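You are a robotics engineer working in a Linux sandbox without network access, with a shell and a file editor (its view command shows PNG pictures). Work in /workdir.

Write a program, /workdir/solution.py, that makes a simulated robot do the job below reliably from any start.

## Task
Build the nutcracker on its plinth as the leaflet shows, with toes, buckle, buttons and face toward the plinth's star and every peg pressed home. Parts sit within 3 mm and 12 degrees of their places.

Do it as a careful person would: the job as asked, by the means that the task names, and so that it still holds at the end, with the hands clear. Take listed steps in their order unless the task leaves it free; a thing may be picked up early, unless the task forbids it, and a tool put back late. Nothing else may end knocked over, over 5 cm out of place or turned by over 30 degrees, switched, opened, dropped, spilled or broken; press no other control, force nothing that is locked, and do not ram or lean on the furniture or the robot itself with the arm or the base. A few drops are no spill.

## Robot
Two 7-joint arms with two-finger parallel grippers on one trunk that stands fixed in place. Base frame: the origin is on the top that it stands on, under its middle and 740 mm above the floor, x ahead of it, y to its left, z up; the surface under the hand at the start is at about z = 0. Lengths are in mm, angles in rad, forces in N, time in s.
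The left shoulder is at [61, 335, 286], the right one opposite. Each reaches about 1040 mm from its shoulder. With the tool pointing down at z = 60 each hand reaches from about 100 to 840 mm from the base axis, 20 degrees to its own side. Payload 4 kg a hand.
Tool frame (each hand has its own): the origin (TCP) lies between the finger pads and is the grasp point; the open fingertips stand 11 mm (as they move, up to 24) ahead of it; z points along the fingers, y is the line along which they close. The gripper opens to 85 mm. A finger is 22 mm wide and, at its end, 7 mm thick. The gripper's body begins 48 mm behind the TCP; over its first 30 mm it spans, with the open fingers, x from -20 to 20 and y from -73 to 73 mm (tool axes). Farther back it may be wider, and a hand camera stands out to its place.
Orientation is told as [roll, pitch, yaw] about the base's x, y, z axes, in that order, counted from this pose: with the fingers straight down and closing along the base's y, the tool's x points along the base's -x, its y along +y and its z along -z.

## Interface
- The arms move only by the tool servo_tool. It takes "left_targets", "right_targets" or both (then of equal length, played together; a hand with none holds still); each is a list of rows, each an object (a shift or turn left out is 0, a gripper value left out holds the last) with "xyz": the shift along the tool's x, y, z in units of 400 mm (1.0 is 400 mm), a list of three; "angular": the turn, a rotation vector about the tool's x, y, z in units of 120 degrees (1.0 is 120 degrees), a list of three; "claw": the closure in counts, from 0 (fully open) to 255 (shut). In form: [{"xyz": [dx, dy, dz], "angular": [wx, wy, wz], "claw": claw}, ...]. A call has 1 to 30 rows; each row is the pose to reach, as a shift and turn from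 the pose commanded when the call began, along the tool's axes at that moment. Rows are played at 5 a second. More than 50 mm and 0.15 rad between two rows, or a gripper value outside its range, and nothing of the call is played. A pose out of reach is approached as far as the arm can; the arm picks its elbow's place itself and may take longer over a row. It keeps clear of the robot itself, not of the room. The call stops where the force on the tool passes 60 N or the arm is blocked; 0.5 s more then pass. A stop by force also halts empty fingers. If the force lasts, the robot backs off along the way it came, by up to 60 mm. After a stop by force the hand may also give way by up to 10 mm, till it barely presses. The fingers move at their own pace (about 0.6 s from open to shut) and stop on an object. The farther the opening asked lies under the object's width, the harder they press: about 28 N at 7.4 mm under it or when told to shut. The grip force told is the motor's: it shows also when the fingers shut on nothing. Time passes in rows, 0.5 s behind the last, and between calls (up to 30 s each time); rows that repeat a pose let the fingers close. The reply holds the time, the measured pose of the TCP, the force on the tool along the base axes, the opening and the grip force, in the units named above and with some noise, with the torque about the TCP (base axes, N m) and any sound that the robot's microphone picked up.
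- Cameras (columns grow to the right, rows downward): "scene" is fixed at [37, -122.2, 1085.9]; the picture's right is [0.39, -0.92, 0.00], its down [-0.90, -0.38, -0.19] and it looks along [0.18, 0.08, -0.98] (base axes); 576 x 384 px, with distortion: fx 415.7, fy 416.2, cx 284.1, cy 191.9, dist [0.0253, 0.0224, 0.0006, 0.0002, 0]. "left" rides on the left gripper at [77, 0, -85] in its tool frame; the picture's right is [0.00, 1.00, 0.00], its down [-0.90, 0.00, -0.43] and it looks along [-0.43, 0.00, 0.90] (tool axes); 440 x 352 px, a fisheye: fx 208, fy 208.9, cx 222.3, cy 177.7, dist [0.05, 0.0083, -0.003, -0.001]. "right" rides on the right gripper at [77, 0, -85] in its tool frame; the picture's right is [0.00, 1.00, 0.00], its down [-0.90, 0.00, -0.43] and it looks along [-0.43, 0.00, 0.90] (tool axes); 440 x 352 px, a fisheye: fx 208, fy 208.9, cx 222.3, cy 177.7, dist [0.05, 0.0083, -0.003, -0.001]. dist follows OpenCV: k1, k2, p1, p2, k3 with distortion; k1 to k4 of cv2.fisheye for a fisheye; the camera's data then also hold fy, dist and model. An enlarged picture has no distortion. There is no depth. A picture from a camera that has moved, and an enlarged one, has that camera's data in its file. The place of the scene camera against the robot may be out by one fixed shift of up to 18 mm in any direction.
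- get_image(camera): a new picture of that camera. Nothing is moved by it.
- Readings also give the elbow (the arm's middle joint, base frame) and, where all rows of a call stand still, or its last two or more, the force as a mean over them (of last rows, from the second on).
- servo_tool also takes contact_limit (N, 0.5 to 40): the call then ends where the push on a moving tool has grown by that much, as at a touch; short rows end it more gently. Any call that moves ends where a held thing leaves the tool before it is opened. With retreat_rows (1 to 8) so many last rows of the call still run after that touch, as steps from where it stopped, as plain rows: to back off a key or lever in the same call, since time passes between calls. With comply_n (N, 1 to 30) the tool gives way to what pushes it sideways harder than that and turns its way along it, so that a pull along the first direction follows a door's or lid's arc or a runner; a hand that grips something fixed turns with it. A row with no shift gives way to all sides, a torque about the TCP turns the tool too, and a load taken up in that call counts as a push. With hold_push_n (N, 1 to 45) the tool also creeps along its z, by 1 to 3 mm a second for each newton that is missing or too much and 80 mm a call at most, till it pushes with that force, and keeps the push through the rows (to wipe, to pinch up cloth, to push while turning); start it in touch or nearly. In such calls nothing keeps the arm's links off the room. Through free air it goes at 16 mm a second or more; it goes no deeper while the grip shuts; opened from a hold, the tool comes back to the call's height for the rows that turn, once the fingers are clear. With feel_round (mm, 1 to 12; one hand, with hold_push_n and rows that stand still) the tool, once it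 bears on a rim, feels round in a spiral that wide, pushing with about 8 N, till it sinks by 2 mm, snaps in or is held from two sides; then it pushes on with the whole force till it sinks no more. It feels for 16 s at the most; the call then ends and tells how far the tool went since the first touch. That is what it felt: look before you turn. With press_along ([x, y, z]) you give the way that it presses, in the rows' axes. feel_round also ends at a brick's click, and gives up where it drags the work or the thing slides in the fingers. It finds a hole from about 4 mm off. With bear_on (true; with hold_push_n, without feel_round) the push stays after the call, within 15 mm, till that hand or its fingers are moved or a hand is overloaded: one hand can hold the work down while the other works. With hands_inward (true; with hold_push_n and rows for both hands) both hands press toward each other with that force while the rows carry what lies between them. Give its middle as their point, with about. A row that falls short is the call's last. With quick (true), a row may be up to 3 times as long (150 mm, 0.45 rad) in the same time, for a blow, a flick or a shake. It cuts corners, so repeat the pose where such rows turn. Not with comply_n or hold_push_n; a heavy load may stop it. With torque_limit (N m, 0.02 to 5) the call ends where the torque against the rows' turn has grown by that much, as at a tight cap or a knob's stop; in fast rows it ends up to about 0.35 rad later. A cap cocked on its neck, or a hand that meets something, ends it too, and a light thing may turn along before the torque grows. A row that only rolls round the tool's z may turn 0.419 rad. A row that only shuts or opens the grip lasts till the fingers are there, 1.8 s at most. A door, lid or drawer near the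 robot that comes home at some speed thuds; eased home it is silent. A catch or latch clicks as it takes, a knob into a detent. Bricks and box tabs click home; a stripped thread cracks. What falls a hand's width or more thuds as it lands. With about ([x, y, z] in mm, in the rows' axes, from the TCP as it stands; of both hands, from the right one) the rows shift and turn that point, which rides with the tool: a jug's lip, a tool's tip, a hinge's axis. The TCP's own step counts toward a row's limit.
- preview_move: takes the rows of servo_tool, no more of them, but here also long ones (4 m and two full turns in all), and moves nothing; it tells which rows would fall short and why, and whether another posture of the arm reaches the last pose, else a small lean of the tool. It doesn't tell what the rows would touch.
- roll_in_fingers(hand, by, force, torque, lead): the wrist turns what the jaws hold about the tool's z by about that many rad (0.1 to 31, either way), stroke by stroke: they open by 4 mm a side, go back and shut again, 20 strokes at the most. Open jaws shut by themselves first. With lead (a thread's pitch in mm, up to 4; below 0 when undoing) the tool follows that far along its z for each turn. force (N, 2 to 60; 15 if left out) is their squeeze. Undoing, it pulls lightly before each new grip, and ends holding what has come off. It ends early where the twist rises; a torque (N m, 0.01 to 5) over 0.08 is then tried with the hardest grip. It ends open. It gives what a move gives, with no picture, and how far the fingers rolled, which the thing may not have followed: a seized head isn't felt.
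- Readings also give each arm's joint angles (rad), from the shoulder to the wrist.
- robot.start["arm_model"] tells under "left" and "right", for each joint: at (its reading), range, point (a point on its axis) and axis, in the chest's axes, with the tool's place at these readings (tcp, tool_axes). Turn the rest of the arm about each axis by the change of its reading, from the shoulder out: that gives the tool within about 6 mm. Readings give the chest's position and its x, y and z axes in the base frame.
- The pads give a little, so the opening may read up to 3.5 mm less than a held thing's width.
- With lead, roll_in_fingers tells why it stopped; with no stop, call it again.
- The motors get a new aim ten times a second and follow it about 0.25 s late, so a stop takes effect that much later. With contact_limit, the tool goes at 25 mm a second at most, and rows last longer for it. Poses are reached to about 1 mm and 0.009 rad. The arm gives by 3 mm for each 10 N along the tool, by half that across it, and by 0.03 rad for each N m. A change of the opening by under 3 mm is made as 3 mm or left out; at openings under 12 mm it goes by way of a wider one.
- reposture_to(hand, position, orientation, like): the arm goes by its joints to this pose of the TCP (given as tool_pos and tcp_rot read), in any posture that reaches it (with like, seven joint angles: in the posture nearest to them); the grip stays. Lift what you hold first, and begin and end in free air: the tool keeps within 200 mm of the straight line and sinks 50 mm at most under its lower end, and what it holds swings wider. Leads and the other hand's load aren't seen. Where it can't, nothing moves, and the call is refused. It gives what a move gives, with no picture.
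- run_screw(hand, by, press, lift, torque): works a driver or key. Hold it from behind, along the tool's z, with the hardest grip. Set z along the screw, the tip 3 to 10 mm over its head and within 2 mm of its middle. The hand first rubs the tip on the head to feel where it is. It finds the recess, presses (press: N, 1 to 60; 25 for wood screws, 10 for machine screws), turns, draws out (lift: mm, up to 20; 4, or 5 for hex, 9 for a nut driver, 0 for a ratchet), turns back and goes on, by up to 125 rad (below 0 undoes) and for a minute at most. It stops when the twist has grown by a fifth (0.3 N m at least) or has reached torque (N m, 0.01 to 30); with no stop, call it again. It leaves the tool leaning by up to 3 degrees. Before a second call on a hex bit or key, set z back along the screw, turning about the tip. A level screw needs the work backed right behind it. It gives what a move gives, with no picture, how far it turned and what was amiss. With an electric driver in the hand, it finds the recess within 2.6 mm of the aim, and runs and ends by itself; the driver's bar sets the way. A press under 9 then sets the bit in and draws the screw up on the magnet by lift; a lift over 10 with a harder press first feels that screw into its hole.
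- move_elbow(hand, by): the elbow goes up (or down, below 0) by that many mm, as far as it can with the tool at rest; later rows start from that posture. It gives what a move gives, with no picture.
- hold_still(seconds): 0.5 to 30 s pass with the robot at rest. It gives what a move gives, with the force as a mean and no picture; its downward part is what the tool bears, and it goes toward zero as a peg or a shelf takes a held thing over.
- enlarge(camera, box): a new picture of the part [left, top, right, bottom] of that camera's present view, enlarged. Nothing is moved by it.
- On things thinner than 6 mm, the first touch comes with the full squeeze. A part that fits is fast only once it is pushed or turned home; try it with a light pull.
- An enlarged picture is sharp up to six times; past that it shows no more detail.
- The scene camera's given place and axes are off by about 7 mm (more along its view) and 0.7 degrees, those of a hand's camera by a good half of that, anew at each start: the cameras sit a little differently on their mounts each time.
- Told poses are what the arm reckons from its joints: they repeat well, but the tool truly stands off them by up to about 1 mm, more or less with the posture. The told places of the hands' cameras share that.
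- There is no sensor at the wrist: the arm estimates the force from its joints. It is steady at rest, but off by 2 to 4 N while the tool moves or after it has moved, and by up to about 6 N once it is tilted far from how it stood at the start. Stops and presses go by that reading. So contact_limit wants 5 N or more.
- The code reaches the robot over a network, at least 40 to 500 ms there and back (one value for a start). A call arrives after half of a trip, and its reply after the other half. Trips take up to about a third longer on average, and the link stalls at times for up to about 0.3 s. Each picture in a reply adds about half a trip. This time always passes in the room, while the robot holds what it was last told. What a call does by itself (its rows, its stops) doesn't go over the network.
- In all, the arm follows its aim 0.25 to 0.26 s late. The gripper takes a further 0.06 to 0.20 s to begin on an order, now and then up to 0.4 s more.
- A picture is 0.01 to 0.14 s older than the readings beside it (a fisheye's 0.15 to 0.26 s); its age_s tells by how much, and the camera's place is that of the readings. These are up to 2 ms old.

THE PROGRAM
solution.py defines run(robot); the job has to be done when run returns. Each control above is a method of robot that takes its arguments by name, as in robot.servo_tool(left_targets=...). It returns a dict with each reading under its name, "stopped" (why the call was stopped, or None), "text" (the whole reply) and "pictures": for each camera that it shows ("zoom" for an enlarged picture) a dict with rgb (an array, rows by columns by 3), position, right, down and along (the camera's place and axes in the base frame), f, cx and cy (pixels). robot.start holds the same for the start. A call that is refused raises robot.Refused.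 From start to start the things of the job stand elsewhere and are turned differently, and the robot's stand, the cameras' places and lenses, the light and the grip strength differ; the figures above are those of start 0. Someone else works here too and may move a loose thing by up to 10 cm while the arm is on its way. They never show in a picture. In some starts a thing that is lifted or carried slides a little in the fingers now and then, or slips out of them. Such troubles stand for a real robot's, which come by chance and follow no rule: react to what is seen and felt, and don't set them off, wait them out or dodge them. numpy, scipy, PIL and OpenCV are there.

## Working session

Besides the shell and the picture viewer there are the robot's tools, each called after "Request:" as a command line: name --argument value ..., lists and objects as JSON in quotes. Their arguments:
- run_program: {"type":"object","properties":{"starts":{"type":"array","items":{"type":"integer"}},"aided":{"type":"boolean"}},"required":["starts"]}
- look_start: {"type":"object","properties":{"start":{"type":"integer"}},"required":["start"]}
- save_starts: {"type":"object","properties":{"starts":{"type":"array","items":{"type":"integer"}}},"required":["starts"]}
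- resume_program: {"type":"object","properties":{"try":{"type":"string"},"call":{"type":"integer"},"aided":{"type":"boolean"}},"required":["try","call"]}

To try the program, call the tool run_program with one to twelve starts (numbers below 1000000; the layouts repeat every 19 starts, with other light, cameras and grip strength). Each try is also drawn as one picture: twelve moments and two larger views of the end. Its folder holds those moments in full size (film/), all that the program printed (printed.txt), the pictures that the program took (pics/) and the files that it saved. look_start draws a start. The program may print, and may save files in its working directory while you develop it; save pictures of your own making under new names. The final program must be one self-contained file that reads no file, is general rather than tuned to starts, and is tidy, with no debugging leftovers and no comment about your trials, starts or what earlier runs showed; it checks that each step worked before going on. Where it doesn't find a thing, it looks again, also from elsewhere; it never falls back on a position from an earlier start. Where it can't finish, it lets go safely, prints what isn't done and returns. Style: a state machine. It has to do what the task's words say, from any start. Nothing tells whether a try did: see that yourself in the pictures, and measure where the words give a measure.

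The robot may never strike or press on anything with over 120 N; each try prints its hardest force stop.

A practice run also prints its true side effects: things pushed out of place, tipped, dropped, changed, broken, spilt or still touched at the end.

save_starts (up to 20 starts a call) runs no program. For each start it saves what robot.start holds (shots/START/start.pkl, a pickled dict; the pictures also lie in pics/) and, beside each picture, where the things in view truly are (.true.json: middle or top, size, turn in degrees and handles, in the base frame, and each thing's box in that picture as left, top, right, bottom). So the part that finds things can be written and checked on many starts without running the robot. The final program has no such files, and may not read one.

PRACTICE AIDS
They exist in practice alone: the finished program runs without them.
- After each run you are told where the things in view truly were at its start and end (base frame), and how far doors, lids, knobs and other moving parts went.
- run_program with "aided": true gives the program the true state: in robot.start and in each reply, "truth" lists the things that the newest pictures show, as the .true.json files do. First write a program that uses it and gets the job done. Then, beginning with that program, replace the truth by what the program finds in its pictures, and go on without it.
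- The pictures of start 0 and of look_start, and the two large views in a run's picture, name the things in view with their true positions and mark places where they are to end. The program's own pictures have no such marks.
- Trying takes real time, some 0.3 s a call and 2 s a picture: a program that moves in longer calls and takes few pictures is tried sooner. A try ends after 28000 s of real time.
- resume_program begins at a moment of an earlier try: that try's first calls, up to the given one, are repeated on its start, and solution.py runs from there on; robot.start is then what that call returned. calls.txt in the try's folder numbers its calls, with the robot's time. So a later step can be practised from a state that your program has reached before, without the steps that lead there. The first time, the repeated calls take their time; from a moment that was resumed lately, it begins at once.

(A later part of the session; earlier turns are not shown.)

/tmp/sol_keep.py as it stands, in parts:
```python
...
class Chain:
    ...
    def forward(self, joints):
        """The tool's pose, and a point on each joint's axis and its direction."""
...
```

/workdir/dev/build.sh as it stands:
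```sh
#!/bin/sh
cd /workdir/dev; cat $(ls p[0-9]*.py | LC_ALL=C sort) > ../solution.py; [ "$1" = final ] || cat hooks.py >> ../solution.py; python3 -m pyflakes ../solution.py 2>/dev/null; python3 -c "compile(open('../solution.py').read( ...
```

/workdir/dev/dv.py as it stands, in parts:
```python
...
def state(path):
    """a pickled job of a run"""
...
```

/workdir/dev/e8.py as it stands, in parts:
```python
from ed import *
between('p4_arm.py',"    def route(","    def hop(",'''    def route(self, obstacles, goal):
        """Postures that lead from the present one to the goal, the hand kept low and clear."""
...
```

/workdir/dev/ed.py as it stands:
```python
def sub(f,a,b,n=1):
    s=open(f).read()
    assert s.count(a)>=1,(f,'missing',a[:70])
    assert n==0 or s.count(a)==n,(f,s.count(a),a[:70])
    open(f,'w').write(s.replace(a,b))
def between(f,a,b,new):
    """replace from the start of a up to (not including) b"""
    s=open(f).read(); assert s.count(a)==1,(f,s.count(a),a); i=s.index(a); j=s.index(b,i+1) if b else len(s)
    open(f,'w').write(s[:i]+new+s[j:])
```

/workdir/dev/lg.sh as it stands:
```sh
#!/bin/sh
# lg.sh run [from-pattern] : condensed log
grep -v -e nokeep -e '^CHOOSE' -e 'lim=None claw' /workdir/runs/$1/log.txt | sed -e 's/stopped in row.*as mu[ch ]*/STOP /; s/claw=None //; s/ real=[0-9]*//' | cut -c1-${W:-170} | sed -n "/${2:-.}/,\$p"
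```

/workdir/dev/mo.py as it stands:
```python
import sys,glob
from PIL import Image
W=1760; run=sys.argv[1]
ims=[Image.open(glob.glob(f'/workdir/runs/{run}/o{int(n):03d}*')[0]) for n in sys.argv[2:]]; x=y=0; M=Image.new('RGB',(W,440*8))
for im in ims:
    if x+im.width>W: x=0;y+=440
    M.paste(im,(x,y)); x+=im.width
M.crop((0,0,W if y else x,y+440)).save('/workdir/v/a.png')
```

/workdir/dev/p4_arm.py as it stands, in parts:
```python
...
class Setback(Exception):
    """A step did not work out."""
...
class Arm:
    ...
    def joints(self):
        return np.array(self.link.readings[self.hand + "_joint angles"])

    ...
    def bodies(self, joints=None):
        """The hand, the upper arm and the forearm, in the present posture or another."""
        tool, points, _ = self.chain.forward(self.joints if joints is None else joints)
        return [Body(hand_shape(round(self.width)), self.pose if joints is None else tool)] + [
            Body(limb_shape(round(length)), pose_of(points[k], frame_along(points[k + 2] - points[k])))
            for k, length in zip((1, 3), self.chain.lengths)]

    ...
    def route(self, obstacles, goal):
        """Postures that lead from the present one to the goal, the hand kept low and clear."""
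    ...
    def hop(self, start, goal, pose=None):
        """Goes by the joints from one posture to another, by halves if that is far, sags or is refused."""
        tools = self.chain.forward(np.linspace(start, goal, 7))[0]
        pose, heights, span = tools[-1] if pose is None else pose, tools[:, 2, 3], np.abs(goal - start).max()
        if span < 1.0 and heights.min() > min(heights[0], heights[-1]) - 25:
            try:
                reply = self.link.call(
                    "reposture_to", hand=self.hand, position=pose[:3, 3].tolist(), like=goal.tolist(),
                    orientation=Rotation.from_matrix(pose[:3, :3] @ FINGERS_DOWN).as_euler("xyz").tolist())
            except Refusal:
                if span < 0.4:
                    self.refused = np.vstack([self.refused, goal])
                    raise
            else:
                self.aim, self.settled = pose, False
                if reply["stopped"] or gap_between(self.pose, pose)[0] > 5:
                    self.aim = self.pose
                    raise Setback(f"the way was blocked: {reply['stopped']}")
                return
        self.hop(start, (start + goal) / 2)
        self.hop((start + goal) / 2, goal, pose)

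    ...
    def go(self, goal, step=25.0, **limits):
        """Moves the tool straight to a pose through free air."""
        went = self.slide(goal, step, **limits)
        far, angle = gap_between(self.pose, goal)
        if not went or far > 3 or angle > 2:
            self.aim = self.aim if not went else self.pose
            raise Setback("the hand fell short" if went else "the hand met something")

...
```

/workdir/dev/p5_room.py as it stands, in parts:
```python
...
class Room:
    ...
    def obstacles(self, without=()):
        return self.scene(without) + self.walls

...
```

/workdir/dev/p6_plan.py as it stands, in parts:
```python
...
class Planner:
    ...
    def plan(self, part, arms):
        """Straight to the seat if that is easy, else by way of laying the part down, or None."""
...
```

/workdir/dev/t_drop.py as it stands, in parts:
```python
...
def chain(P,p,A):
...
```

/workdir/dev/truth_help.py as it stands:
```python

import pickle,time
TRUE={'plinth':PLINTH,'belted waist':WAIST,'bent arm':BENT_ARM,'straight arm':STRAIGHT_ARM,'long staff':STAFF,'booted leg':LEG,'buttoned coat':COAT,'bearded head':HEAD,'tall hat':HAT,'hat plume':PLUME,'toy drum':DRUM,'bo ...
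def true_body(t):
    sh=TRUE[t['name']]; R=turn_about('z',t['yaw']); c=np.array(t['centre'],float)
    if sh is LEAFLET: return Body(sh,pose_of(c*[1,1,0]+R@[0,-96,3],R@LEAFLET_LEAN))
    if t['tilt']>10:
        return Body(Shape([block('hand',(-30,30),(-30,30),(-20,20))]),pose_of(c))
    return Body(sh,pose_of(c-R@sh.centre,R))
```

Request:
run_program --starts '[55,56,38,39,40,41]'

```text
start 55: the program ran to its end; ended at 1411 s after 781 calls; force stops 0; side effects: none; picture: runs/022_start55/film.png
truly, at the start (base frame, mm): plinth middle [312.0, -38.0, 12.0], turned 42.0 degrees; belted waist middle [270.0, 185.0, 28.0], turned -90.0 degrees; bent arm middle [358.0, -239.0, 54.0], turned -84.0 degrees; straight arm middle [379.0, -304.0, 49.0], turned -84.0 degrees; long staff middle [391.0, -410.0, 96.0], turned -84.0 degrees; booted leg middle [196.0, 308.0, 10.0], turned 6.0 degrees; booted leg middle [260.0, 285.0, 46.0], turned -90.0 degrees; buttoned coat middle [375.0, 181.0, 34.0], turned -90.0 degrees; bearded head middle [375.0, 330.0, 30.0], turned -90.0 degrees; tall hat middle [164.0, -256.0, 20.0], turned 160.0 degrees; hat plume middle [201.0, -364.0, 8.0], turned 159.0 degrees; toy drum middle [260.0, -318.0, 23.0], turned -84.0 degrees; nutcracker leaflet middle [566.0, -11.0, 133.0], turned -88.0 degrees; head board middle [320.0, -322.0, 37.0], turned -84.0 degrees; body board middle [325.0, 250.0, 8.0], turned -90.0 degrees
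truly, at the end (base frame, mm): plinth middle [312.0, -38.0, 12.0], turned 42.0 degrees; belted waist middle [304.0, -29.0, 99.0], turned 43.0 degrees; bent arm middle [289.0, -61.0, 141.0], turned 43.0 degrees; straight arm middle [328.0, -8.0, 136.0], turned 43.0 degrees; long staff middle [293.0, -77.0, 105.0], turned 56.0 degrees; booted leg middle [317.0, -25.0, 55.0], turned 42.0 degrees; booted leg middle [298.0, -42.0, 55.0], turned 42.0 degrees; buttoned coat middle [304.0, -30.0, 131.0], turned 43.0 degrees; bearded head middle [304.0, -30.0, 175.0], turned 43.0 degrees; tall hat middle [304.0, -30.0, 216.0], turned -88.0 degrees; hat plume middle [304.0, -30.0, 251.0], turned 176.0 degrees; toy drum middle [359.0, -25.0, 32.0], turned 177.0 degrees; head board middle [320.0, -322.0, 37.0], turned -84.0 degrees; body board middle [325.0, 250.0, 8.0], turned -90.0 degrees
The nutcracker is built.

start 56: the program ran to its end; ended at 1797 s after 884 calls; force stops 0; side effects: none; picture: runs/022_start56/film.png
truly, at the start (base frame, mm): plinth middle [343.0, 40.0, 12.0], turned -12.0 degrees; belted waist middle [275.0, 291.0, 28.0], turned -127.0 degrees; bent arm middle [368.0, -175.0, 54.0], turned -89.0 degrees; straight arm middle [382.0, -242.0, 49.0], turned -89.0 degrees; long staff middle [383.0, -348.0, 96.0], turned -89.0 degrees; booted leg middle [259.0, 395.0, 46.0], turned -90.0 degrees; booted leg middle [150.0, 357.0, 10.0], turned -100.0 degrees; buttoned coat middle [374.0, 126.0, 20.0], turned -10.0 degrees; bearded head middle [502.0, 455.0, 17.0], turned 149.0 degrees; tall hat middle [121.0, -233.0, 20.0], turned 10.0 degrees; hat plume middle [165.0, -277.0, 8.0], turned -121.0 degrees; toy drum middle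 [168.0, -325.0, 15.0], turned 89.0 degrees; nutcracker leaflet middle [559.0, 35.0, 133.0], turned -87.0 degrees; body board middle [325.0, 300.0, 8.0], turned -90.0 degrees; head board middle [322.0, -254.0, 37.0], turned -89.0 degrees
truly, at the end (base frame, mm): plinth middle [344.0, 41.0, 12.0], turned -11.0 degrees; belted waist middle [346.0, 52.0, 99.0], turned -11.0 degrees; bent arm middle [312.0, 45.0, 141.0], turned -12.0 degrees; straight arm middle [378.0, 46.0, 136.0], turned -11.0 degrees; long staff middle [301.0, 34.0, 105.0], turned -6.0 degrees; booted leg middle [358.0, 44.0, 55.0], turned -10.0 degrees; booted leg middle [332.0, 49.0, 55.0], turned -10.0 degrees; buttoned coat middle [347.0, 52.0, 131.0], turned -11.0 degrees; bearded head middle [347.0, 52.0, 175.0], turned -12.0 degrees; tall hat middle [347.0, 52.0, 216.0], turned 72.0 degrees; hat plume middle [347.0, 52.0, 251.0], turned 68.0 degrees; toy drum middle [383.0, 10.0, 32.0], turned 105.0 degrees; body board middle [325.0, 300.0, 8.0], turned -90.0 degrees; head board middle [322.0, -255.0, 37.0], turned -90.0 degrees
first leg: no clear way
first leg: no clear way
The nutcracker is built.

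start 38: the program ran to its end; ended at 1424 s after 812 calls; force stops 0; side effects: none; picture: runs/022_start38/film.png
truly, at the start (base frame, mm): plinth middle [317.0, -23.0, 12.0], turned -45.0 degrees; belted waist middle [345.0, 176.0, 28.0], turned -42.0 degrees; bent arm middle [419.0, -241.0, 54.0], turned -87.0 degrees; straight arm middle [437.0, -308.0, 49.0], turned -87.0 degrees; long staff middle [443.0, -414.0, 96.0], turned -87.0 degrees; booted leg middle [190.0, 389.0, 10.0], turned 97.0 degrees; booted leg middle [306.0, 267.0, 46.0], turned -95.0 degrees; buttoned coat middle [413.0, 155.0, 34.0], turned -95.0 degrees; bearded head middle [468.0, 414.0, 17.0], turned 161.0 degrees; tall hat middle [154.0, -191.0, 20.0], turned -118.0 degrees; hat plume middle [215.0, -328.0, 8.0], turned -118.0 degrees; toy drum middle [317.0, -316.0, 23.0], turned -87.0 degrees; nutcracker leaflet middle [621.0, -4.0, 133.0], turned -90.0 degrees; body board middle [369.0, 227.0, 8.0], turned -95.0 degrees; head board middle [378.0, -323.0, 37.0], turned -87.0 degrees
truly, at the end (base frame, mm): plinth middle [317.0, -23.0, 12.0], turned -45.0 degrees; belted waist middle [326.0, -14.0, 99.0], turned -45.0 degrees; bent arm middle [293.0, 0.0, 141.0], turned -46.0 degrees; straight arm middle [348.0, -37.0, 136.0], turned -45.0 degrees; long staff middle [278.0, -4.0, 105.0], turned -84.0 degrees; booted leg middle [312.0, -9.0, 55.0], turned -45.0 degrees; booted leg middle [331.0, -27.0, 55.0], turned -43.0 degrees; buttoned coat middle [326.0, -14.0, 131.0], turned -45.0 degrees; bearded head middle [326.0, -14.0, 175.0], turned -46.0 degrees; tall hat middle [326.0, -14.0, 216.0], turned 172.0 degrees; hat plume middle [326.0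, -14.0, 251.0], turned 43.0 degrees; toy drum middle [332.0, -69.0, 32.0], turned -148.0 degrees; head board middle [378.0, -322.0, 37.0], turned -87.0 degrees
first leg: the way was blocked: stopped (left hand): the held thing left the tool; the commanded pose is now the measured one
hat: the way was blocked: stopped (right hand): the held thing left the tool; the commanded pose is now the measured one
The nutcracker is built.

start 39: the program ran to its end; ended at 1997 s after 974 calls; force stops 0; side effects: none; picture: runs/022_start39/film.png
truly, at the start (base frame, mm): plinth middle [386.0, -30.0, 12.0], turned -87.0 degrees; belted waist middle [394.0, 262.0, 28.0], turned 75.0 degrees; bent arm middle [422.0, -241.0, 54.0], turned -90.0 degrees; straight arm middle [435.0, -309.0, 49.0], turned -90.0 degrees; long staff middle [435.0, -415.0, 96.0], turned -90.0 degrees; booted leg middle [195.0, 405.0, 10.0], turned 44.0 degrees; booted leg middle [310.0, 285.0, 46.0], turned -90.0 degrees; buttoned coat middle [425.0, 181.0, 34.0], turned -90.0 degrees; bearded head middle [588.0, 328.0, 17.0], turned 165.0 degrees; tall hat middle [199.0, -241.0, 20.0], turned -164.0 degrees; hat plume middle [222.0, -333.0, 8.0], turned -82.0 degrees; toy drum middle [315.0, -310.0, 23.0], turned -90.0 degrees; head board middle [375.0, -320.0, 37.0], turned -90.0 degrees; nutcracker leaflet middle [627.0, 59.0, 133.0], turned -91.0 degrees; body board middle [375.0, 250.0, 8.0], turned -90.0 degrees
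truly, at the end (base frame, mm): plinth middle [387.0, -29.0, 12.0], turned -87.0 degrees; belted waist middle [399.0, -29.0, 99.0], turned -86.0 degrees; bent arm middle [384.0, 3.0, 141.0], turned -87.0 degrees; straight arm middle [401.0, -61.0, 136.0], turned -86.0 degrees; long staff middle [370.0, 9.0, 105.0], turned -39.0 degrees; booted leg middle [394.0, -42.0, 55.0], turned -87.0 degrees; booted leg middle [392.0, -16.0, 55.0], turned -85.0 degrees; buttoned coat middle [399.0, -29.0, 131.0], turned -86.0 degrees; bearded head middle [399.0, -29.0, 175.0], turned -86.0 degrees; tall hat middle [399.0, -29.0, 216.0], turned 53.0 degrees; hat plume middle [399.0, -29.0, 251.0], turned -85.0 degrees; toy drum middle [367.0, -75.0, 32.0], turned -60.0 degrees; head board middle [375.0, -320.0, 37.0], turned -90.0 degrees
second leg: the way was blocked: stopped (right hand): the held thing left the tool; the commanded pose is now the measured one
second leg: it is not where it was seen
second leg: the hand met something
hat: the way was blocked: stopped (right hand): the held thing left the tool; the commanded pose is now the measured one
hat: the way was blocked: stopped (right hand): the held thing left the tool; the commanded pose is now the measured one
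hat: the hand met something
The nutcracker is built.

start 40: the program ran to its end; ended at 1478 s after 838 calls; force stops 0; side effects: none; picture: runs/022_start40/film.png
truly, at the start (base frame, mm): plinth middle [202.0, 107.0, 12.0], turned 125.0 degrees; belted waist middle [275.0, 378.0, 28.0], turned 13.0 degrees; bent arm middle [326.0, -150.0, 54.0], turned -93.0 degrees; straight arm middle [336.0, -217.0, 49.0], turned -93.0 degrees; long staff middle [331.0, -324.0, 96.0], turned -93.0 degrees; booted leg middle [38.0, 467.0, 10.0], turned -46.0 degrees; booted leg middle [209.0, 385.0, 46.0], turned -90.0 degrees; buttoned coat middle [325.0, 281.0, 34.0], turned -90.0 degrees; bearded head middle [350.0, 553.0, 17.0], turned 176.0 degrees; tall hat middle [136.0, -176.0, 20.0], turned 84.0 degrees; hat plume middle [146.0, -279.0, 8.0], turned -36.0 degrees; toy drum middle [216.0, -213.0, 23.0], turned -93.0 degrees; nutcracker leaflet middle [519.0, 118.0, 133.0], turned -90.0 degrees; head board middle [275.0, -226.0, 37.0], turned -93.0 degrees; body board middle [275.0, 350.0, 8.0], turned -90.0 degrees
truly, at the end (base frame, mm): plinth middle [202.0, 108.0, 12.0], turned 125.0 degrees; belted waist middle [193.0, 100.0, 99.0], turned 125.0 degrees; bent arm middle [222.0, 81.0, 141.0], turned 125.0 degrees; straight arm middle [174.0, 127.0, 136.0], turned 125.0 degrees; long staff middle [237.0, 82.0, 105.0], turned -91.0 degrees; booted leg middle [204.0, 93.0, 55.0], turned 125.0 degrees; booted leg middle [190.0, 115.0, 55.0], turned 123.0 degrees; buttoned coat middle [193.0, 100.0, 131.0], turned 125.0 degrees; bearded head middle [193.0, 100.0, 175.0], turned 125.0 degrees; tall hat middle [193.0, 100.0,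 216.0], turned 179.0 degrees; toy drum middle [195.0, 156.0, 32.0], turned -117.0 degrees; body board middle [275.0, 350.0, 8.0], turned -90.0 degrees
second leg: the way was blocked: stopped (left hand): the held thing left the tool; the commanded pose is now the measured one
second leg: the hand met something
The nutcracker is built.

start 41: the program ran to its end; ended at 1262 s after 713 calls; force stops 0; side effects: none; picture: runs/022_start41/film.png
truly, at the start (base frame, mm): plinth middle [400.0, -69.0, 12.0], turned -144.0 degrees; belted waist middle [299.0, 190.0, 28.0], turned -14.0 degrees; bent arm middle [425.0, -233.0, 54.0], turned -87.0 degrees; straight arm middle [442.0, -299.0, 49.0], turned -87.0 degrees; long staff middle [448.0, -405.0, 96.0], turned -87.0 degrees; booted leg middle [301.0, 339.0, 46.0], turned -85.0 degrees; booted leg middle [306.0, 279.0, 46.0], turned -85.0 degrees; buttoned coat middle [429.0, 185.0, 34.0], turned -85.0 degrees; bearded head middle [442.0, 63.0, 17.0], turned 2.0 degrees; tall hat middle [210.0, -183.0, 20.0], turned 179.0 degrees; hat plume middle [245.0, -368.0, 8.0], turned 154.0 degrees; toy drum middle [168.0, -336.0, 18.0], turned -100.0 degrees; body board middle [374.0, 250.0, 8.0], turned -85.0 degrees; head board middle [383.0, -314.0, 37.0], turned -87.0 degrees; nutcracker leaflet middle [616.0, -46.0, 133.0], turned -90.0 degrees
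truly, at the end (base frame, mm): plinth middle [400.0, -69.0, 12.0], turned -144.0 degrees; belted waist middle [408.0, -78.0, 99.0], turned -143.0 degrees; bent arm middle [426.0, -48.0, 141.0], turned -143.0 degrees; straight arm middle [382.0, -98.0, 136.0], turned -143.0 degrees; long staff middle [424.0, -32.0, 105.0], turned -154.0 degrees; booted leg middle [393.0, -82.0, 55.0], turned -142.0 degrees; booted leg middle [415.0, -66.0, 55.0], turned -145.0 degrees; buttoned coat middle [408.0, -78.0, 131.0], turned -143.0 degrees; bearded head middle [408.0, -78.0, 175.0], turned -142.0 degrees; tall hat middle [408.0, -78.0, 216.0], turned -166.0 degrees; hat plume middle [408.0, -78.0, 251.0], turned -61.0 degrees; toy drum middle [352.0, -77.0, 32.0], turned 53.0 degrees; head board middle [383.0, -314.0, 37.0], turned -87.0 degrees
plume: reposture_to was refused: it found no way there; nothing moved
The nutcracker is built.
```

View /workdir/runs/022_start40/film.png

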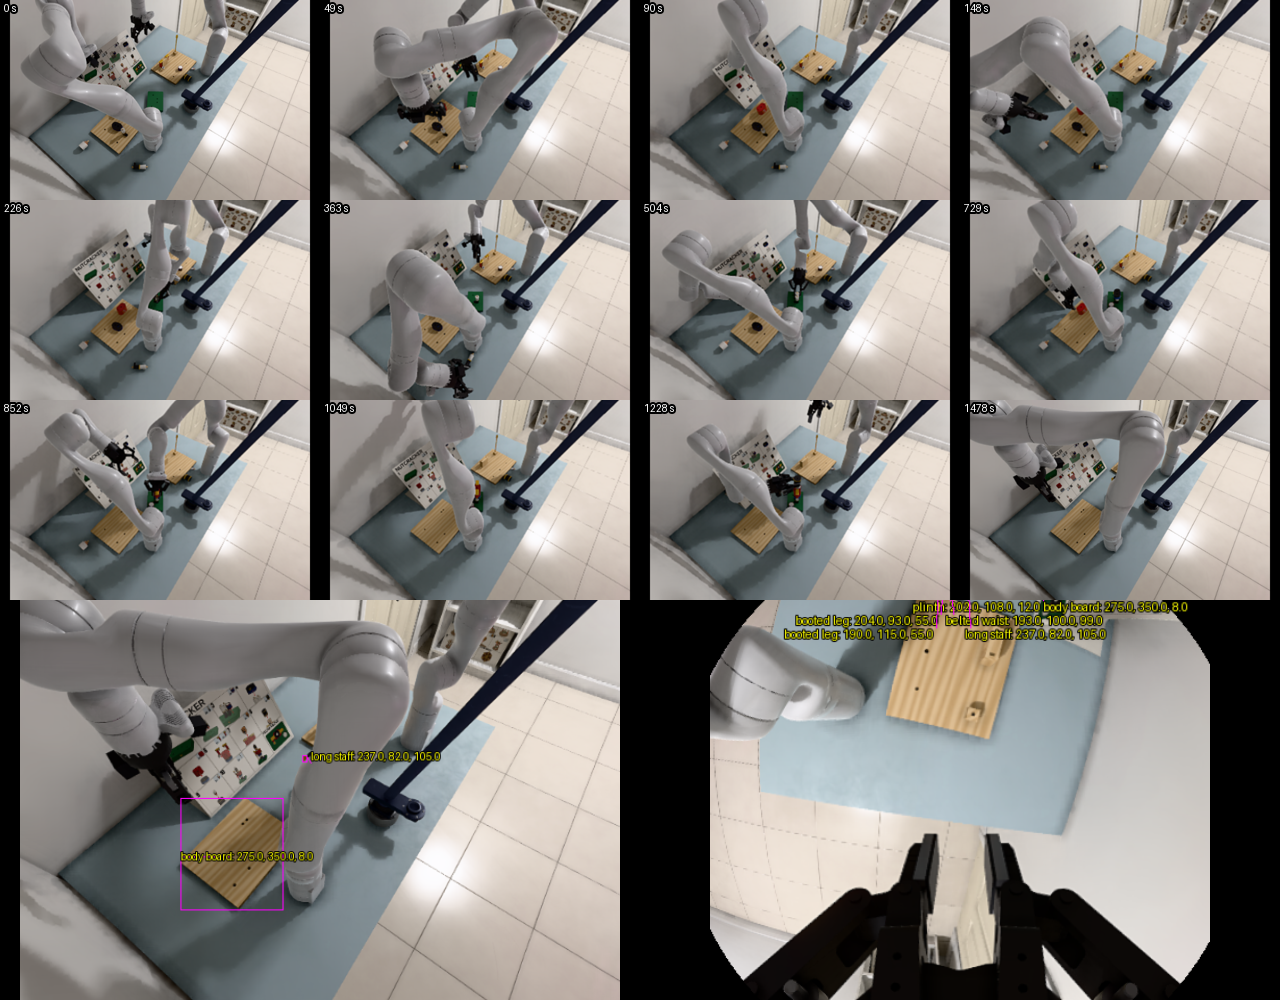

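```bash
cd /workdir/dev; W=165 ./lg.sh 022_start39 'LOCATE second' | sed -n '1,/ALIGN second/p' | grep -v -e INSPECT | head -50; echo; W=165 ./lg.sh 022_start39 'LOCATE hat' | sed -n '1,/ALIGN hat/p' | grep -v -e INSPECT | head -60
```

```text
LOCATE second leg #153 t=290
   pin o011 2174.0 [195.1 404.6   9.8] tilt 89 first 0.72/2.6 best[0] 0.72/2.6
PICK second leg #162 t=312
   plan r c=7.2 g=2.2 w=22+13.0 as=0 at=[16.9  4.2 64.1] lean 44/45 (13, 12, 24)
   follow o012 first 0.75/2.7 moved [1.6 3.9]
   follow o013 first 0.83/2.3 moved [0.8 1.9]
CARRY second leg #178 t=352
   plan r c=1.0 g=0.0 w=23+None as=0 at=[18.1  4.2 63.8] lean -1/46 (13, 12, 24)
    #179 reposture_to stopped (right hand): the held thing left the tool; the commanded pose is now the measured one None
RECOVER second leg #179 t=361 the way was blocked: stopped (right hand): the held thing left the tool; the commanded pose is now the measured one
LOCATE second leg #179 t=361
RECOVER second leg #184 t=372 it is not where it was seen
SURVEY second leg #184 t=372
TAKE_STOCK second leg #210 t=419
   [ -50.  755. -655.  615.] figure [386.4 -29.9  -0.2] [array([ 374.3, -319.6,   36.7]), array([375.2, 249.9,   7.6])]
   second leg [116.1 327.3  17.2] tilt 90; drum [ 314.2 -309.7   23.8] tilt 0; waist [393.6 262.2  28.6] tilt 4; coat [426.5 181.4  34.7] tilt 1; straight arm [ 434.
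LOCATE second leg #227 t=456
   pin o017 2082.0 [112.4 328.5  10.4] tilt 89 first 0.60/2.1 best[3] 0.61/2.1
PICK second leg #238 t=493
   plan None
   plan l c=16.3 g=8.3 w=73+9.0 as=0 at=[-8.8 14.9 23.9] lean 40/40 [124.8 357.4  10.6]
   follow o018 first 0.61/0.5 best[0] 0.61/0.5 moved [1.6 1.6]
RECOVER second leg #247 t=519 the hand met something
LOCATE second leg #248 t=521
   pin o019 2127.0 [125.9 324.9  10.4] tilt 89 first 0.68/2.3 best[1] 0.68/2.3
PICK second leg #257 t=544
   plan None
   plan l c=14.0 g=6.7 w=33+9.0 as=0 at=[-18.   -1.5  -6.3] lean 40/40 [148.8 346.5  10.6]
   follow o020 first 0.57/1.9 best[1] 0.58/1.9 moved [0.7 0.5]
SET_ASIDE second leg #267 t=572
    #269 l lim=7 w=33.1 F=[1.1 0.3 1.7] off=[-464.3 -150.6  -13.1] STOP 
LOCATE second leg #272 t=586
   pin o021 1790.0 [194.7 406.   10.4] tilt 89 first 0.79/2.5 best[2] 0.79/2.5
PICK second leg #281 t=607
   plan l c=15.1 g=2.5 w=22+13.0 as=0 at=[-19.8   2.1  54.3] lean 31/31 [199.3  23.1  10.5]
   follow o022 first 0.68/2.3 best[1] 0.68/2.3 moved [0.5 0.8]
   follow o023 first 0.67/1.5 best[0] 0.67/1.5 moved [0.4 0.8]
CARRY second leg #292 t=635
   plan l c=10.4 g=0.0 w=23+None as=0 at=[-19.9   2.6  54. ] lean -1/31 [199.3  23.1  10.5]
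LAY_DOWN second leg #294 t=643
    #296 l lim=6 w=21.6 F=[1.3 2.  2.5] off=[ -75.  -196.   -13.6]  
LOCATE second leg #300 t=658
   pin o024 1858.0 [229.8  29.9  10.3] tilt 89 first 0.72/2.3 best[1] 0.72/2.3
PICK second leg #307 t=671
   plan l c=9.1 g=3.9 w=22+13.0 as=0 at=[-16.    0.   75.8] lean 60/30 (13, 12, 24)
   follow o025 first 0.72/2.1 moved [0.8 2.9]
   follow o026 first 0.76/2.0 moved [0.9 1. ]
CARRY second leg #321 t=708
   plan l c=1.3 g=0.0 w=23+None as=0 at=[-16.5  -0.   76.3] lean -1/30 (13, 12, 24)
   REFUSED reposture_to was refused: it found no way there; nothing moved [0.83, 0.24, 0.13, 1.72, 1.31, 0.92, 2.04] [0.77, 0.27, 0.17, 1.8, 1.86, 0.06, 1.75] [614.0

LOCATE hat #720 t=1444
   pin o070 5089.0 [ 198.  -241.1   20.5] tilt 89 first 0.73/2.2 best[1] 0.73/2.2
PICK hat #730 t=1468
   plan r c=3.9 g=2.0 w=40+13.0 as=0 at=[-5.2 -5.2 42.6] lean 59/30 (0, 12, 200)
   follow o071 first 0.74/2.2 moved [0.4 0.3]
   follow o072 first 0.79/2.0 moved [0.8 0.8]
CARRY hat #747 t=1513
   plan r c=0.3 g=0.0 w=41+None as=0 at=[-4.8 -5.3 43.5] lean -1/30 (0, 12, 200)
    #750 reposture_to stopped (right hand): the held thing left the tool; the commanded pose is now the measured one thud
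RECOVER hat #750 t=1522 the way was blocked: stopped (right hand): the held thing left the tool; the commanded pose is now the measured one
LOCATE hat #750 t=1522
   pin o073 6375.0 [239.8 -38.6  20.5] tilt 89 first 0.80/2.4 best[0] 0.80/2.4
PICK hat #759 t=1541
   plan r c=3.8 g=2.0 w=40+13.0 as=0 at=[10.4 -3.4 40.9] lean 29/60 (0, 12, 200)
   follow o074 first 0.79/2.6 moved [0.7 0.2]
   follow o075 first 0.85/2.7 moved [0.4 0.2]
CARRY hat #774 t=1580
   plan r c=1.1 g=0.0 w=41+None as=0 at=[10.2 -3.1 40.9] lean -1/60 (0, 12, 200)
    #778 reposture_to stopped (right hand): the held thing left the tool; the commanded pose is now the measured one thud
RECOVER hat #778 t=1590 the way was blocked: stopped (right hand): the held thing left the tool; the commanded pose is now the measured one
LOCATE hat #778 t=1590
   pin o076 5678.0 [ 166.1 -166.2   21. ] tilt 89 first 0.76/2.5 best[0] 0.76/2.5
PICK hat #787 t=1610
   plan l c=5.2 g=0.9 w=39+13.0 as=0 at=[ 2.7 -8.7 18. ] lean 14/75 (0, 12, 200)
   follow o077 first 0.69/2.5 best[2] 0.71/2.5 moved [0.8 0.3]
RECOVER hat #800 t=1645 the hand met something
LOCATE hat #801 t=1647
   pin o078 5167.0 [ 270.5 -150.5   20.4] tilt 89 first 0.68/2.3 best[0] 0.68/2.3
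PICK hat #812 t=1675
   plan r c=4.3 g=2.1 w=40+13.0 as=0 at=[-8.5 -8.2 41.5] lean 44/45 (0, 12, 200)
   follow o079 first 0.73/2.6 moved [0.8 0.2]
   follow o080 first 0.79/2.6 moved [0.5 0.8]
CARRY hat #826 t=1711
   plan r c=0.5 g=0.0 w=41+None as=0 at=[-8.5 -8.4 41.5] lean -1/46 (0, 12, 200)
ALIGN hat #833 t=1734
```

```bash
cd /workdir/dev; grep -A1 '^VERIFY plume' ../runs/022_start40/log.txt | cut -c1-150; sed -n '/^PICK hat #787/,/^LOCATE/p' ../runs/022_start39/log.txt | cut -c1-200; sed -n '/^PICK second leg #238/,/^LOCATE/p' ../runs/022_start39/log.txt | cut -c1-200;  grep -B6 'met something' ../runs/022_start40/log.txt | cut -c1-200; n=$(grep -A1 '^VERIFY plume' ../runs/022_start40/log.txt | grep -o 'o[0-9][0-9][0-9]' | tail -1 | tr -d o); python3 mo.py 022_start40 $n; cp ../v/a.png ../v/b.png; python3 mo.py 022_start39 17 18 76 77
```

```text
VERIFY plume #774 t=1376 real=1410
   gauge o077 off [-0.   0.   0.1] 0.2 fig [ 0.1 -0.1 -0.1] first 0.51/0.3 best[0] 0.51/0.3 moved [0.4 0.2]
PICK hat #787 t=1610 real=1554
   plan l c=5.2 g=0.9 w=39+13.0 as=0 at=[ 2.7 -8.7 18. ] lean 14/75 (0, 12, 200)
    #788 l lim=None claw=104 w=50.8 F=[-0.5  0.1  0.2] off=  
   follow o077 first 0.69/2.5 best[2] 0.71/2.5 moved [0.8 0.3]
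    #798 l lim=None claw=255 w=38.9 F=[2.1 0.9 0.6] off=  
    #800 l lim=None claw=None w=0.0 F=[ 2.4  0.8 -1.2] off=[ 106.1 -243.7 -102.2] stopped in row 6 (left hand): the held thing left the tool; the comman 
RECOVER hat #800 t=1645 real=1583 the hand met something
CHOOSE hat #801 t=1647 real=1584
LOCATE hat #801 t=1647 real=1584
PICK second leg #238 t=493 real=454
   plan None
   plan l c=16.3 g=8.3 w=73+9.0 as=0 at=[-8.8 14.9 23.9] lean 40/40 [124.8 357.4  10.6]
    #239 l lim=None claw=9 w=82.1 F=[-0.4  1.9  2. ] off=  
   follow o018 first 0.61/0.5 best[0] 0.61/0.5 moved [1.6 1.6]
    #245 l lim=None claw=255 w=72.9 F=[ 1.6  0.4 -0.2] off=  
    #247 l lim=None claw=None w=9.7 F=[0.2 0.4 0.1] off=[-412.2 -242.1   21.3] stopped in row 3 (left hand): the held thing left the tool; the comman 
RECOVER second leg #247 t=519 real=478 the hand met something
CHOOSE second leg #248 t=521 real=480
LOCATE second leg #248 t=521 real=480
PICK second leg #170 t=314 real=308
   plan None
   plan l c=15.6 g=9.9 w=71+9.0 as=0 at=[-10.2  -9.   24. ] lean 60/60 [ 11.5 447.2  10.5]
    #171 l lim=None claw=16 w=80.0 F=[ 0.1  0.6 -2.7] off=  
   follow o014 first 0.68/1.4 best[0] 0.68/1.4 moved [0.6 1.7]
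    #177 l lim=9 claw=None w=80.0 F=[-0.4  0.1 -3. ] off= stopped in row 8 (left hand): the force on the tool changed by as much 
RECOVER second leg #177 t=339 real=336 the hand met something
```

View /workdir/v/a.png

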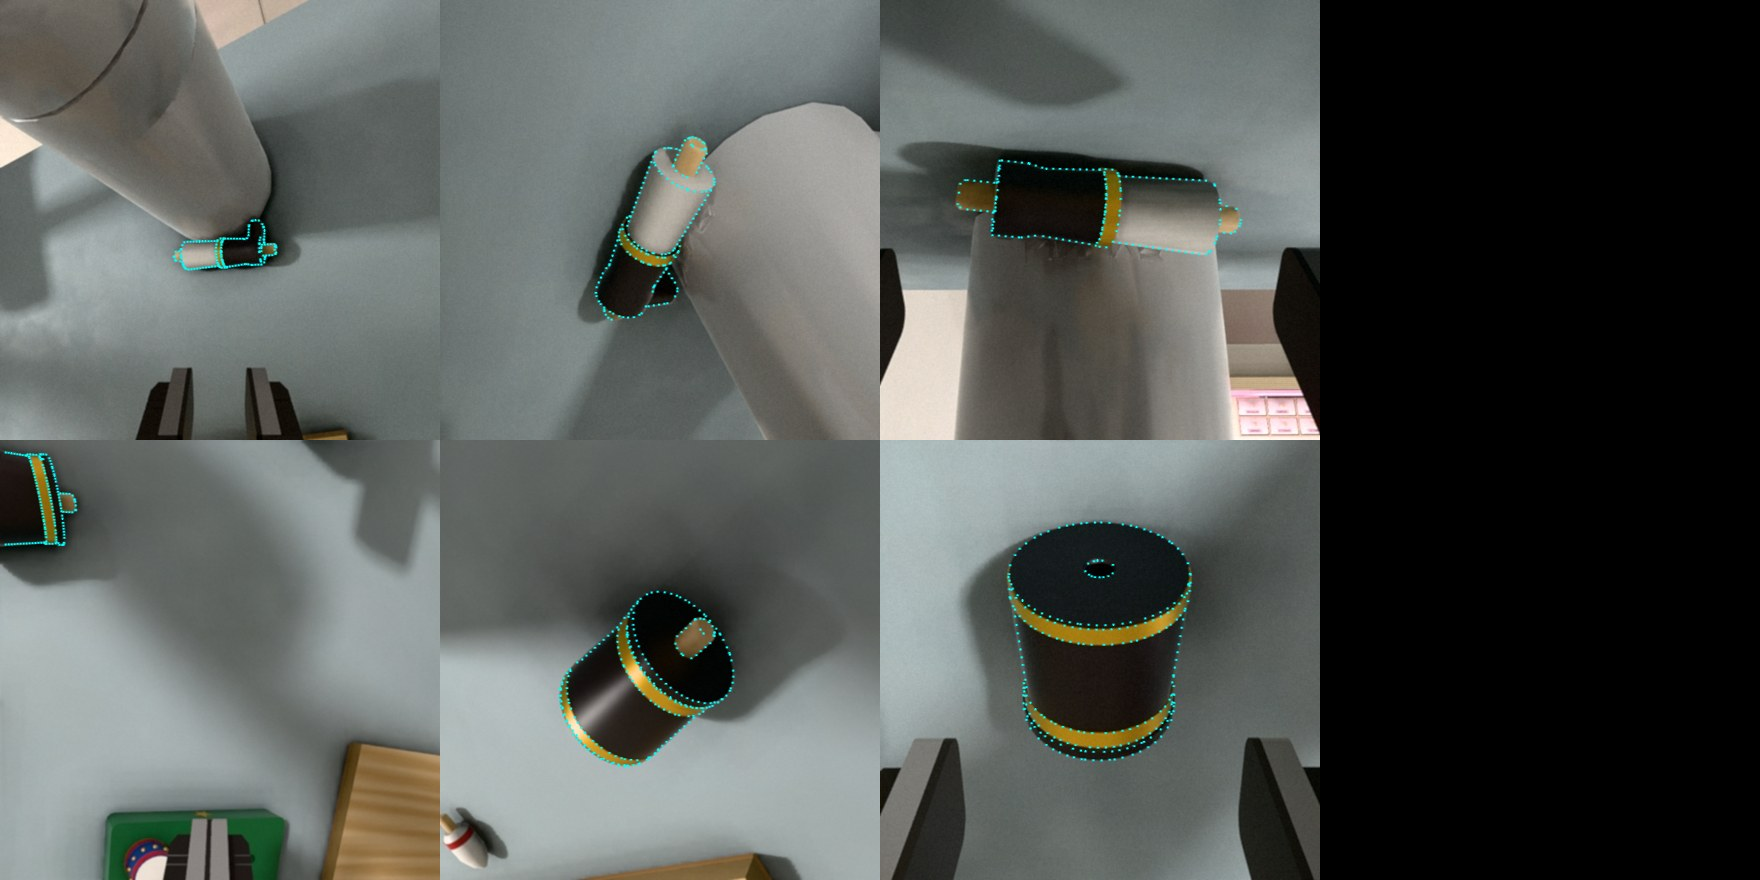

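View /workdir/v/b.png

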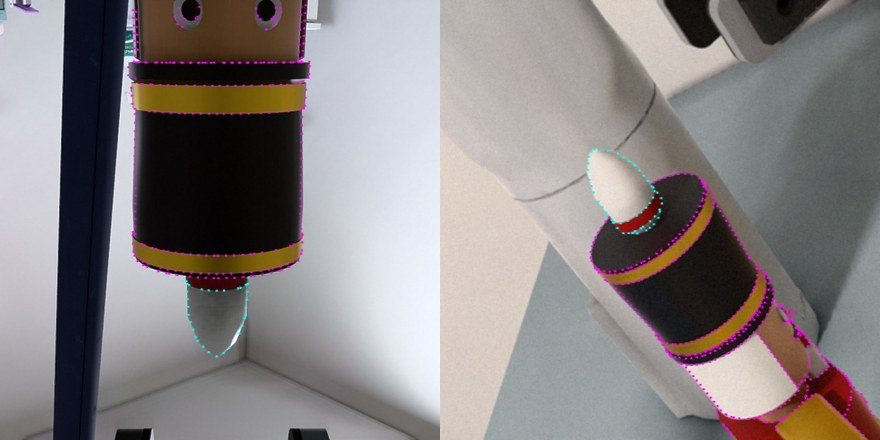

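```bash
cd /workdir/dev; cat > t_high.py <<'E'
from dv import *
out=[]
for run in sys.argv[1:]:
  for f in sorted(glob.glob(f'../runs/{run}/state*_carry.pkl'),key=lambda f:int(f.split('state')[1].split('_')[0])):
    job=state(f[8:]); arm=job.arm; plan=job.planner.plan(job.part,job.arms)
    if not plan: continue
    around=job.room.obstacles()+arm.other.bodies(arm.other.parked[1])
    try: nodes=arm.route(around,plan.place.joints[1])
    except NoWay: print(f,'noway'); continue
    J=np.concatenate([np.linspace(a,b,int(np.abs(b-a).max()*20)+2) for a,b in zip(nodes,nodes[1:])]); P=arm.chain.forward(J)[0][:,:3,3]
    L=np.linalg.norm(np.diff(P,axis=0),axis=1).sum(); out.append((P[:,2].max(),P[:,2].mean(),L,P[:,0].min(),len(J)/20))
    if P[:,2].max()>450 or P[:,0].min()<60: print(f[8:],job.part.name,arm.hand,'ends',P[[0,-1]].round().tolist(),'max z %.0f mean %.0f len %.0f minx %.0f span %.1f'%out[-1],len(nodes),(nodes[-1]-nodes[0]).round(1),flush=True)
print(len(out),np.mean(out,0),np.percentile(out,90,axis=0))
E
python3 t_high.py 022_start39 022_start38 022_start40 022_start56 | cut -c1-230
```

```text
022_start39/state321_carry.pkl second leg left ends [[270.0, 50.0, 133.0], [398.0, -26.0, 197.0]] max z 458 mean 311 len 1135 minx 270 span 4.0 5 [ 0.3 -0.5  0.2  0.3  2.9 -2.2 -1. ]
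022_start56/state145_carry.pkl first leg left ends [[155.0, 124.0, 133.0], [349.0, 51.0, 153.0]] max z 459 mean 319 len 831 minx 155 span 3.2 4 [-2.  -0.  -0.6 -1.  -0.8  0.7  2.3]
022_start56/state623_carry.pkl head left ends [[384.0, 252.0, 133.0], [356.0, 48.0, 246.0]] max z 841 mean 591 len 1638 minx 356 span 4.2 4 [ 1.  -0.2 -0.  -0.5 -2.7  3.2  0.1]
59 [254.05 210.06 447.09 268.17   1.95] [375.56 320.32 747.27 382.41   3.26]
```

```bash
cd /workdir/dev; W=165 ./lg.sh 022_start56 'LOCATE first' | sed -n '1,/ALIGN first/p' | head -40;  W=200 ./lg.sh 022_start41 'LOCATE plume' | sed -n '1,/ALIGN plume/p' | head -30; for r in 55 56 38 39 40 41; do echo $r $(grep -c '^PRESS' ../runs/022_start$r/log.txt) $(grep -c '^LAY_DOWN' ../runs/022_start$r/log.txt) $(grep -c '^RAKE' ../runs/022_start$r/log.txt) $(grep -c '^SET_AS' ../runs/022_start$r/log.txt) $(tail -1 ../runs/022_start$r/log.txt | cut -c1-60); done
```

```text
LOCATE first leg #73 t=143
   pin o004 1204.0 [150.1 356.4  10.3] tilt 90 first 0.77/2.3 best[10] 0.75/2.4
PICK first leg #84 t=184
   plan l c=14.6 g=3.2 w=33+13.0 as=0 at=[21.4 -4.1  1.7] lean 30/30 [215.6 -87.3  11. ]
   follow o005 first 0.69/2.3 best[2] 0.71/2.3 moved [0.6 3.2]
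INSPECT first leg #93 t=215
   follow o006 first 0.61/1.0 best[0] 0.61/1.0 moved [0.5 0.6]
CARRY first leg #95 t=216
   plan l c=8.8 g=0.0 w=34+None as=0 at=[22.  -4.5  1.7] lean -1/30 [201.1 124.6  11.1]
LAY_DOWN first leg #96 t=220
    #98 l lim=6 w=32.8 F=[ 2.2 -1.1  4.8] off=[-169.3   42.   -12.4]  
LOCATE first leg #102 t=233
   pin o007 1391.0 [170. 120.  10.] tilt 89 first 0.70/2.2 best[0] 0.70/2.2
PICK first leg #109 t=244
   plan l c=7.1 g=2.3 w=22+13.0 as=0 at=[14.7  1.8 67.6] lean 59/30 (-13, 12, 24)
RECOVER first leg #113 t=266 no clear way
LOCATE first leg #113 t=266
   pin o008 1861.0 [169.8 120.    9.3] tilt 89 first 0.73/2.7 best[0] 0.73/2.7
PICK first leg #120 t=287
   plan l c=13.5 g=2.1 w=22+13.0 as=0 at=[14.3  3.3 67.5] lean 59/30 (13, 12, 24)
RECOVER first leg #121 t=294 no clear way
LOCATE first leg #121 t=294
   pin o009 1651.0 [169.8 120.    9.6] tilt 89 first 0.73/2.6 best[2] 0.73/2.6
PICK first leg #129 t=323
   plan l c=9.1 g=3.5 w=22+13.0 as=0 at=[16.5  0.  46.5] lean 59/30 (-13, 12, 24)
   follow o010 first 0.77/2.7 moved [1.1 0.3]
INSPECT first leg #143 t=358
   follow o011 first 0.68/1.7 best[0] 0.68/1.7 moved [0.5 0.6]
CARRY first leg #145 t=359
   plan l c=0.8 g=0.0 w=23+None as=0 at=[16.  -0.2 47.1] lean -1/30 (-13, 12, 24)
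ALIGN first leg #155 t=393
LOCATE plume #584 t=1005
   pin o062 2839.0 [ 244.7 -367.7    7.5] tilt 90 first 0.72/2.3 best[1] 0.73/2.3
PICK plume #591 t=1017
   plan r c=11.4 g=3.5 w=15+13.0 as=0 at=[ -3.2 -22.5  12.6] lean 15/105 (0, 12, 242)
   follow o063 first 0.76/2.3 moved [0.4 0.4]
INSPECT plume #601 t=1042
   follow o064 first 0.83/1.4 moved [0.7 1.3]
CARRY plume #603 t=1043
   plan r c=3.7 g=0.0 w=16+None as=0 at=[ -3.4 -22.5  12.6] lean -1/106 (0, 12, 242)
   REFUSED reposture_to was refused: it found no way there; nothing moved [-0.58, 0.76, -0.71, 1.96, -0.27, 1.35, -0.35] [-0.34, 1.15, -0.47, 1.61, -0.97, 1.75, -0.6] [419.0, -97.0, 291.0]
   REFUSED reposture_to was refused: it found no way there; nothing moved [-0.45, 0.95, -0.58, 1.79, -0.63, 1.56, -0.48] [-0.34, 1.15, -0.47, 1.61, -0.97, 1.75, -0.6] [419.0, -97.0, 291.0]
RECOVER plume #609 t=1060 reposture_to was refused: it found no way there; nothing moved
INSPECT plume #609 t=1060
   follow o065 first 0.57/-0.4 best[0] 0.57/-0.4 moved [1.  1.1]
CARRY plume #611 t=1062
   plan r c=3.7 g=0.0 w=16+None as=0 at=[ -3.5 -22.9  12.3] lean -1/105 (0, 12, 242)
ALIGN plume #618 t=1085
55 1 1 1 0 END t 1411.4 real 1504 calls 780 cpu 148 rss 223 /workdir/ru
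56 1 3 0 1 END t 1796.6 real 1845 calls 881 cpu 202 rss 236 /workdir/ru
38 0 2 0 0 END t 1423.5 real 1531 calls 811 cpu 153 rss 226 /workdir/ru
39 1 2 0 1 END t 1997.2 real 1972 calls 973 cpu 181 rss 241 /workdir/ru
40 0 2 0 2 END t 1478.1 real 1512 calls 836 cpu 165 rss 241 /workdir/ru
41 0 0 0 0 END t 1262.4 real 1365 calls 711 cpu 118 rss 219 /workdir/ru
```

```bash
cd /workdir/dev; cat > e9.py <<'E'
from ed import *
sub('p4_arm.py','''raise Setback("the hand fell short" if went else "the hand met something")''','''raise Setback("the hand fell short" if went else self.link.readings["stopped"])''')
sub('p4_arm.py','''raise Setback(f"the way was blocked: {reply['stopped']}")''','''raise Setback(reply["stopped"] or "the hand fell short")''')
E
python3 e9.py; ./build.sh
```

```text
2528 ../solution.py
```

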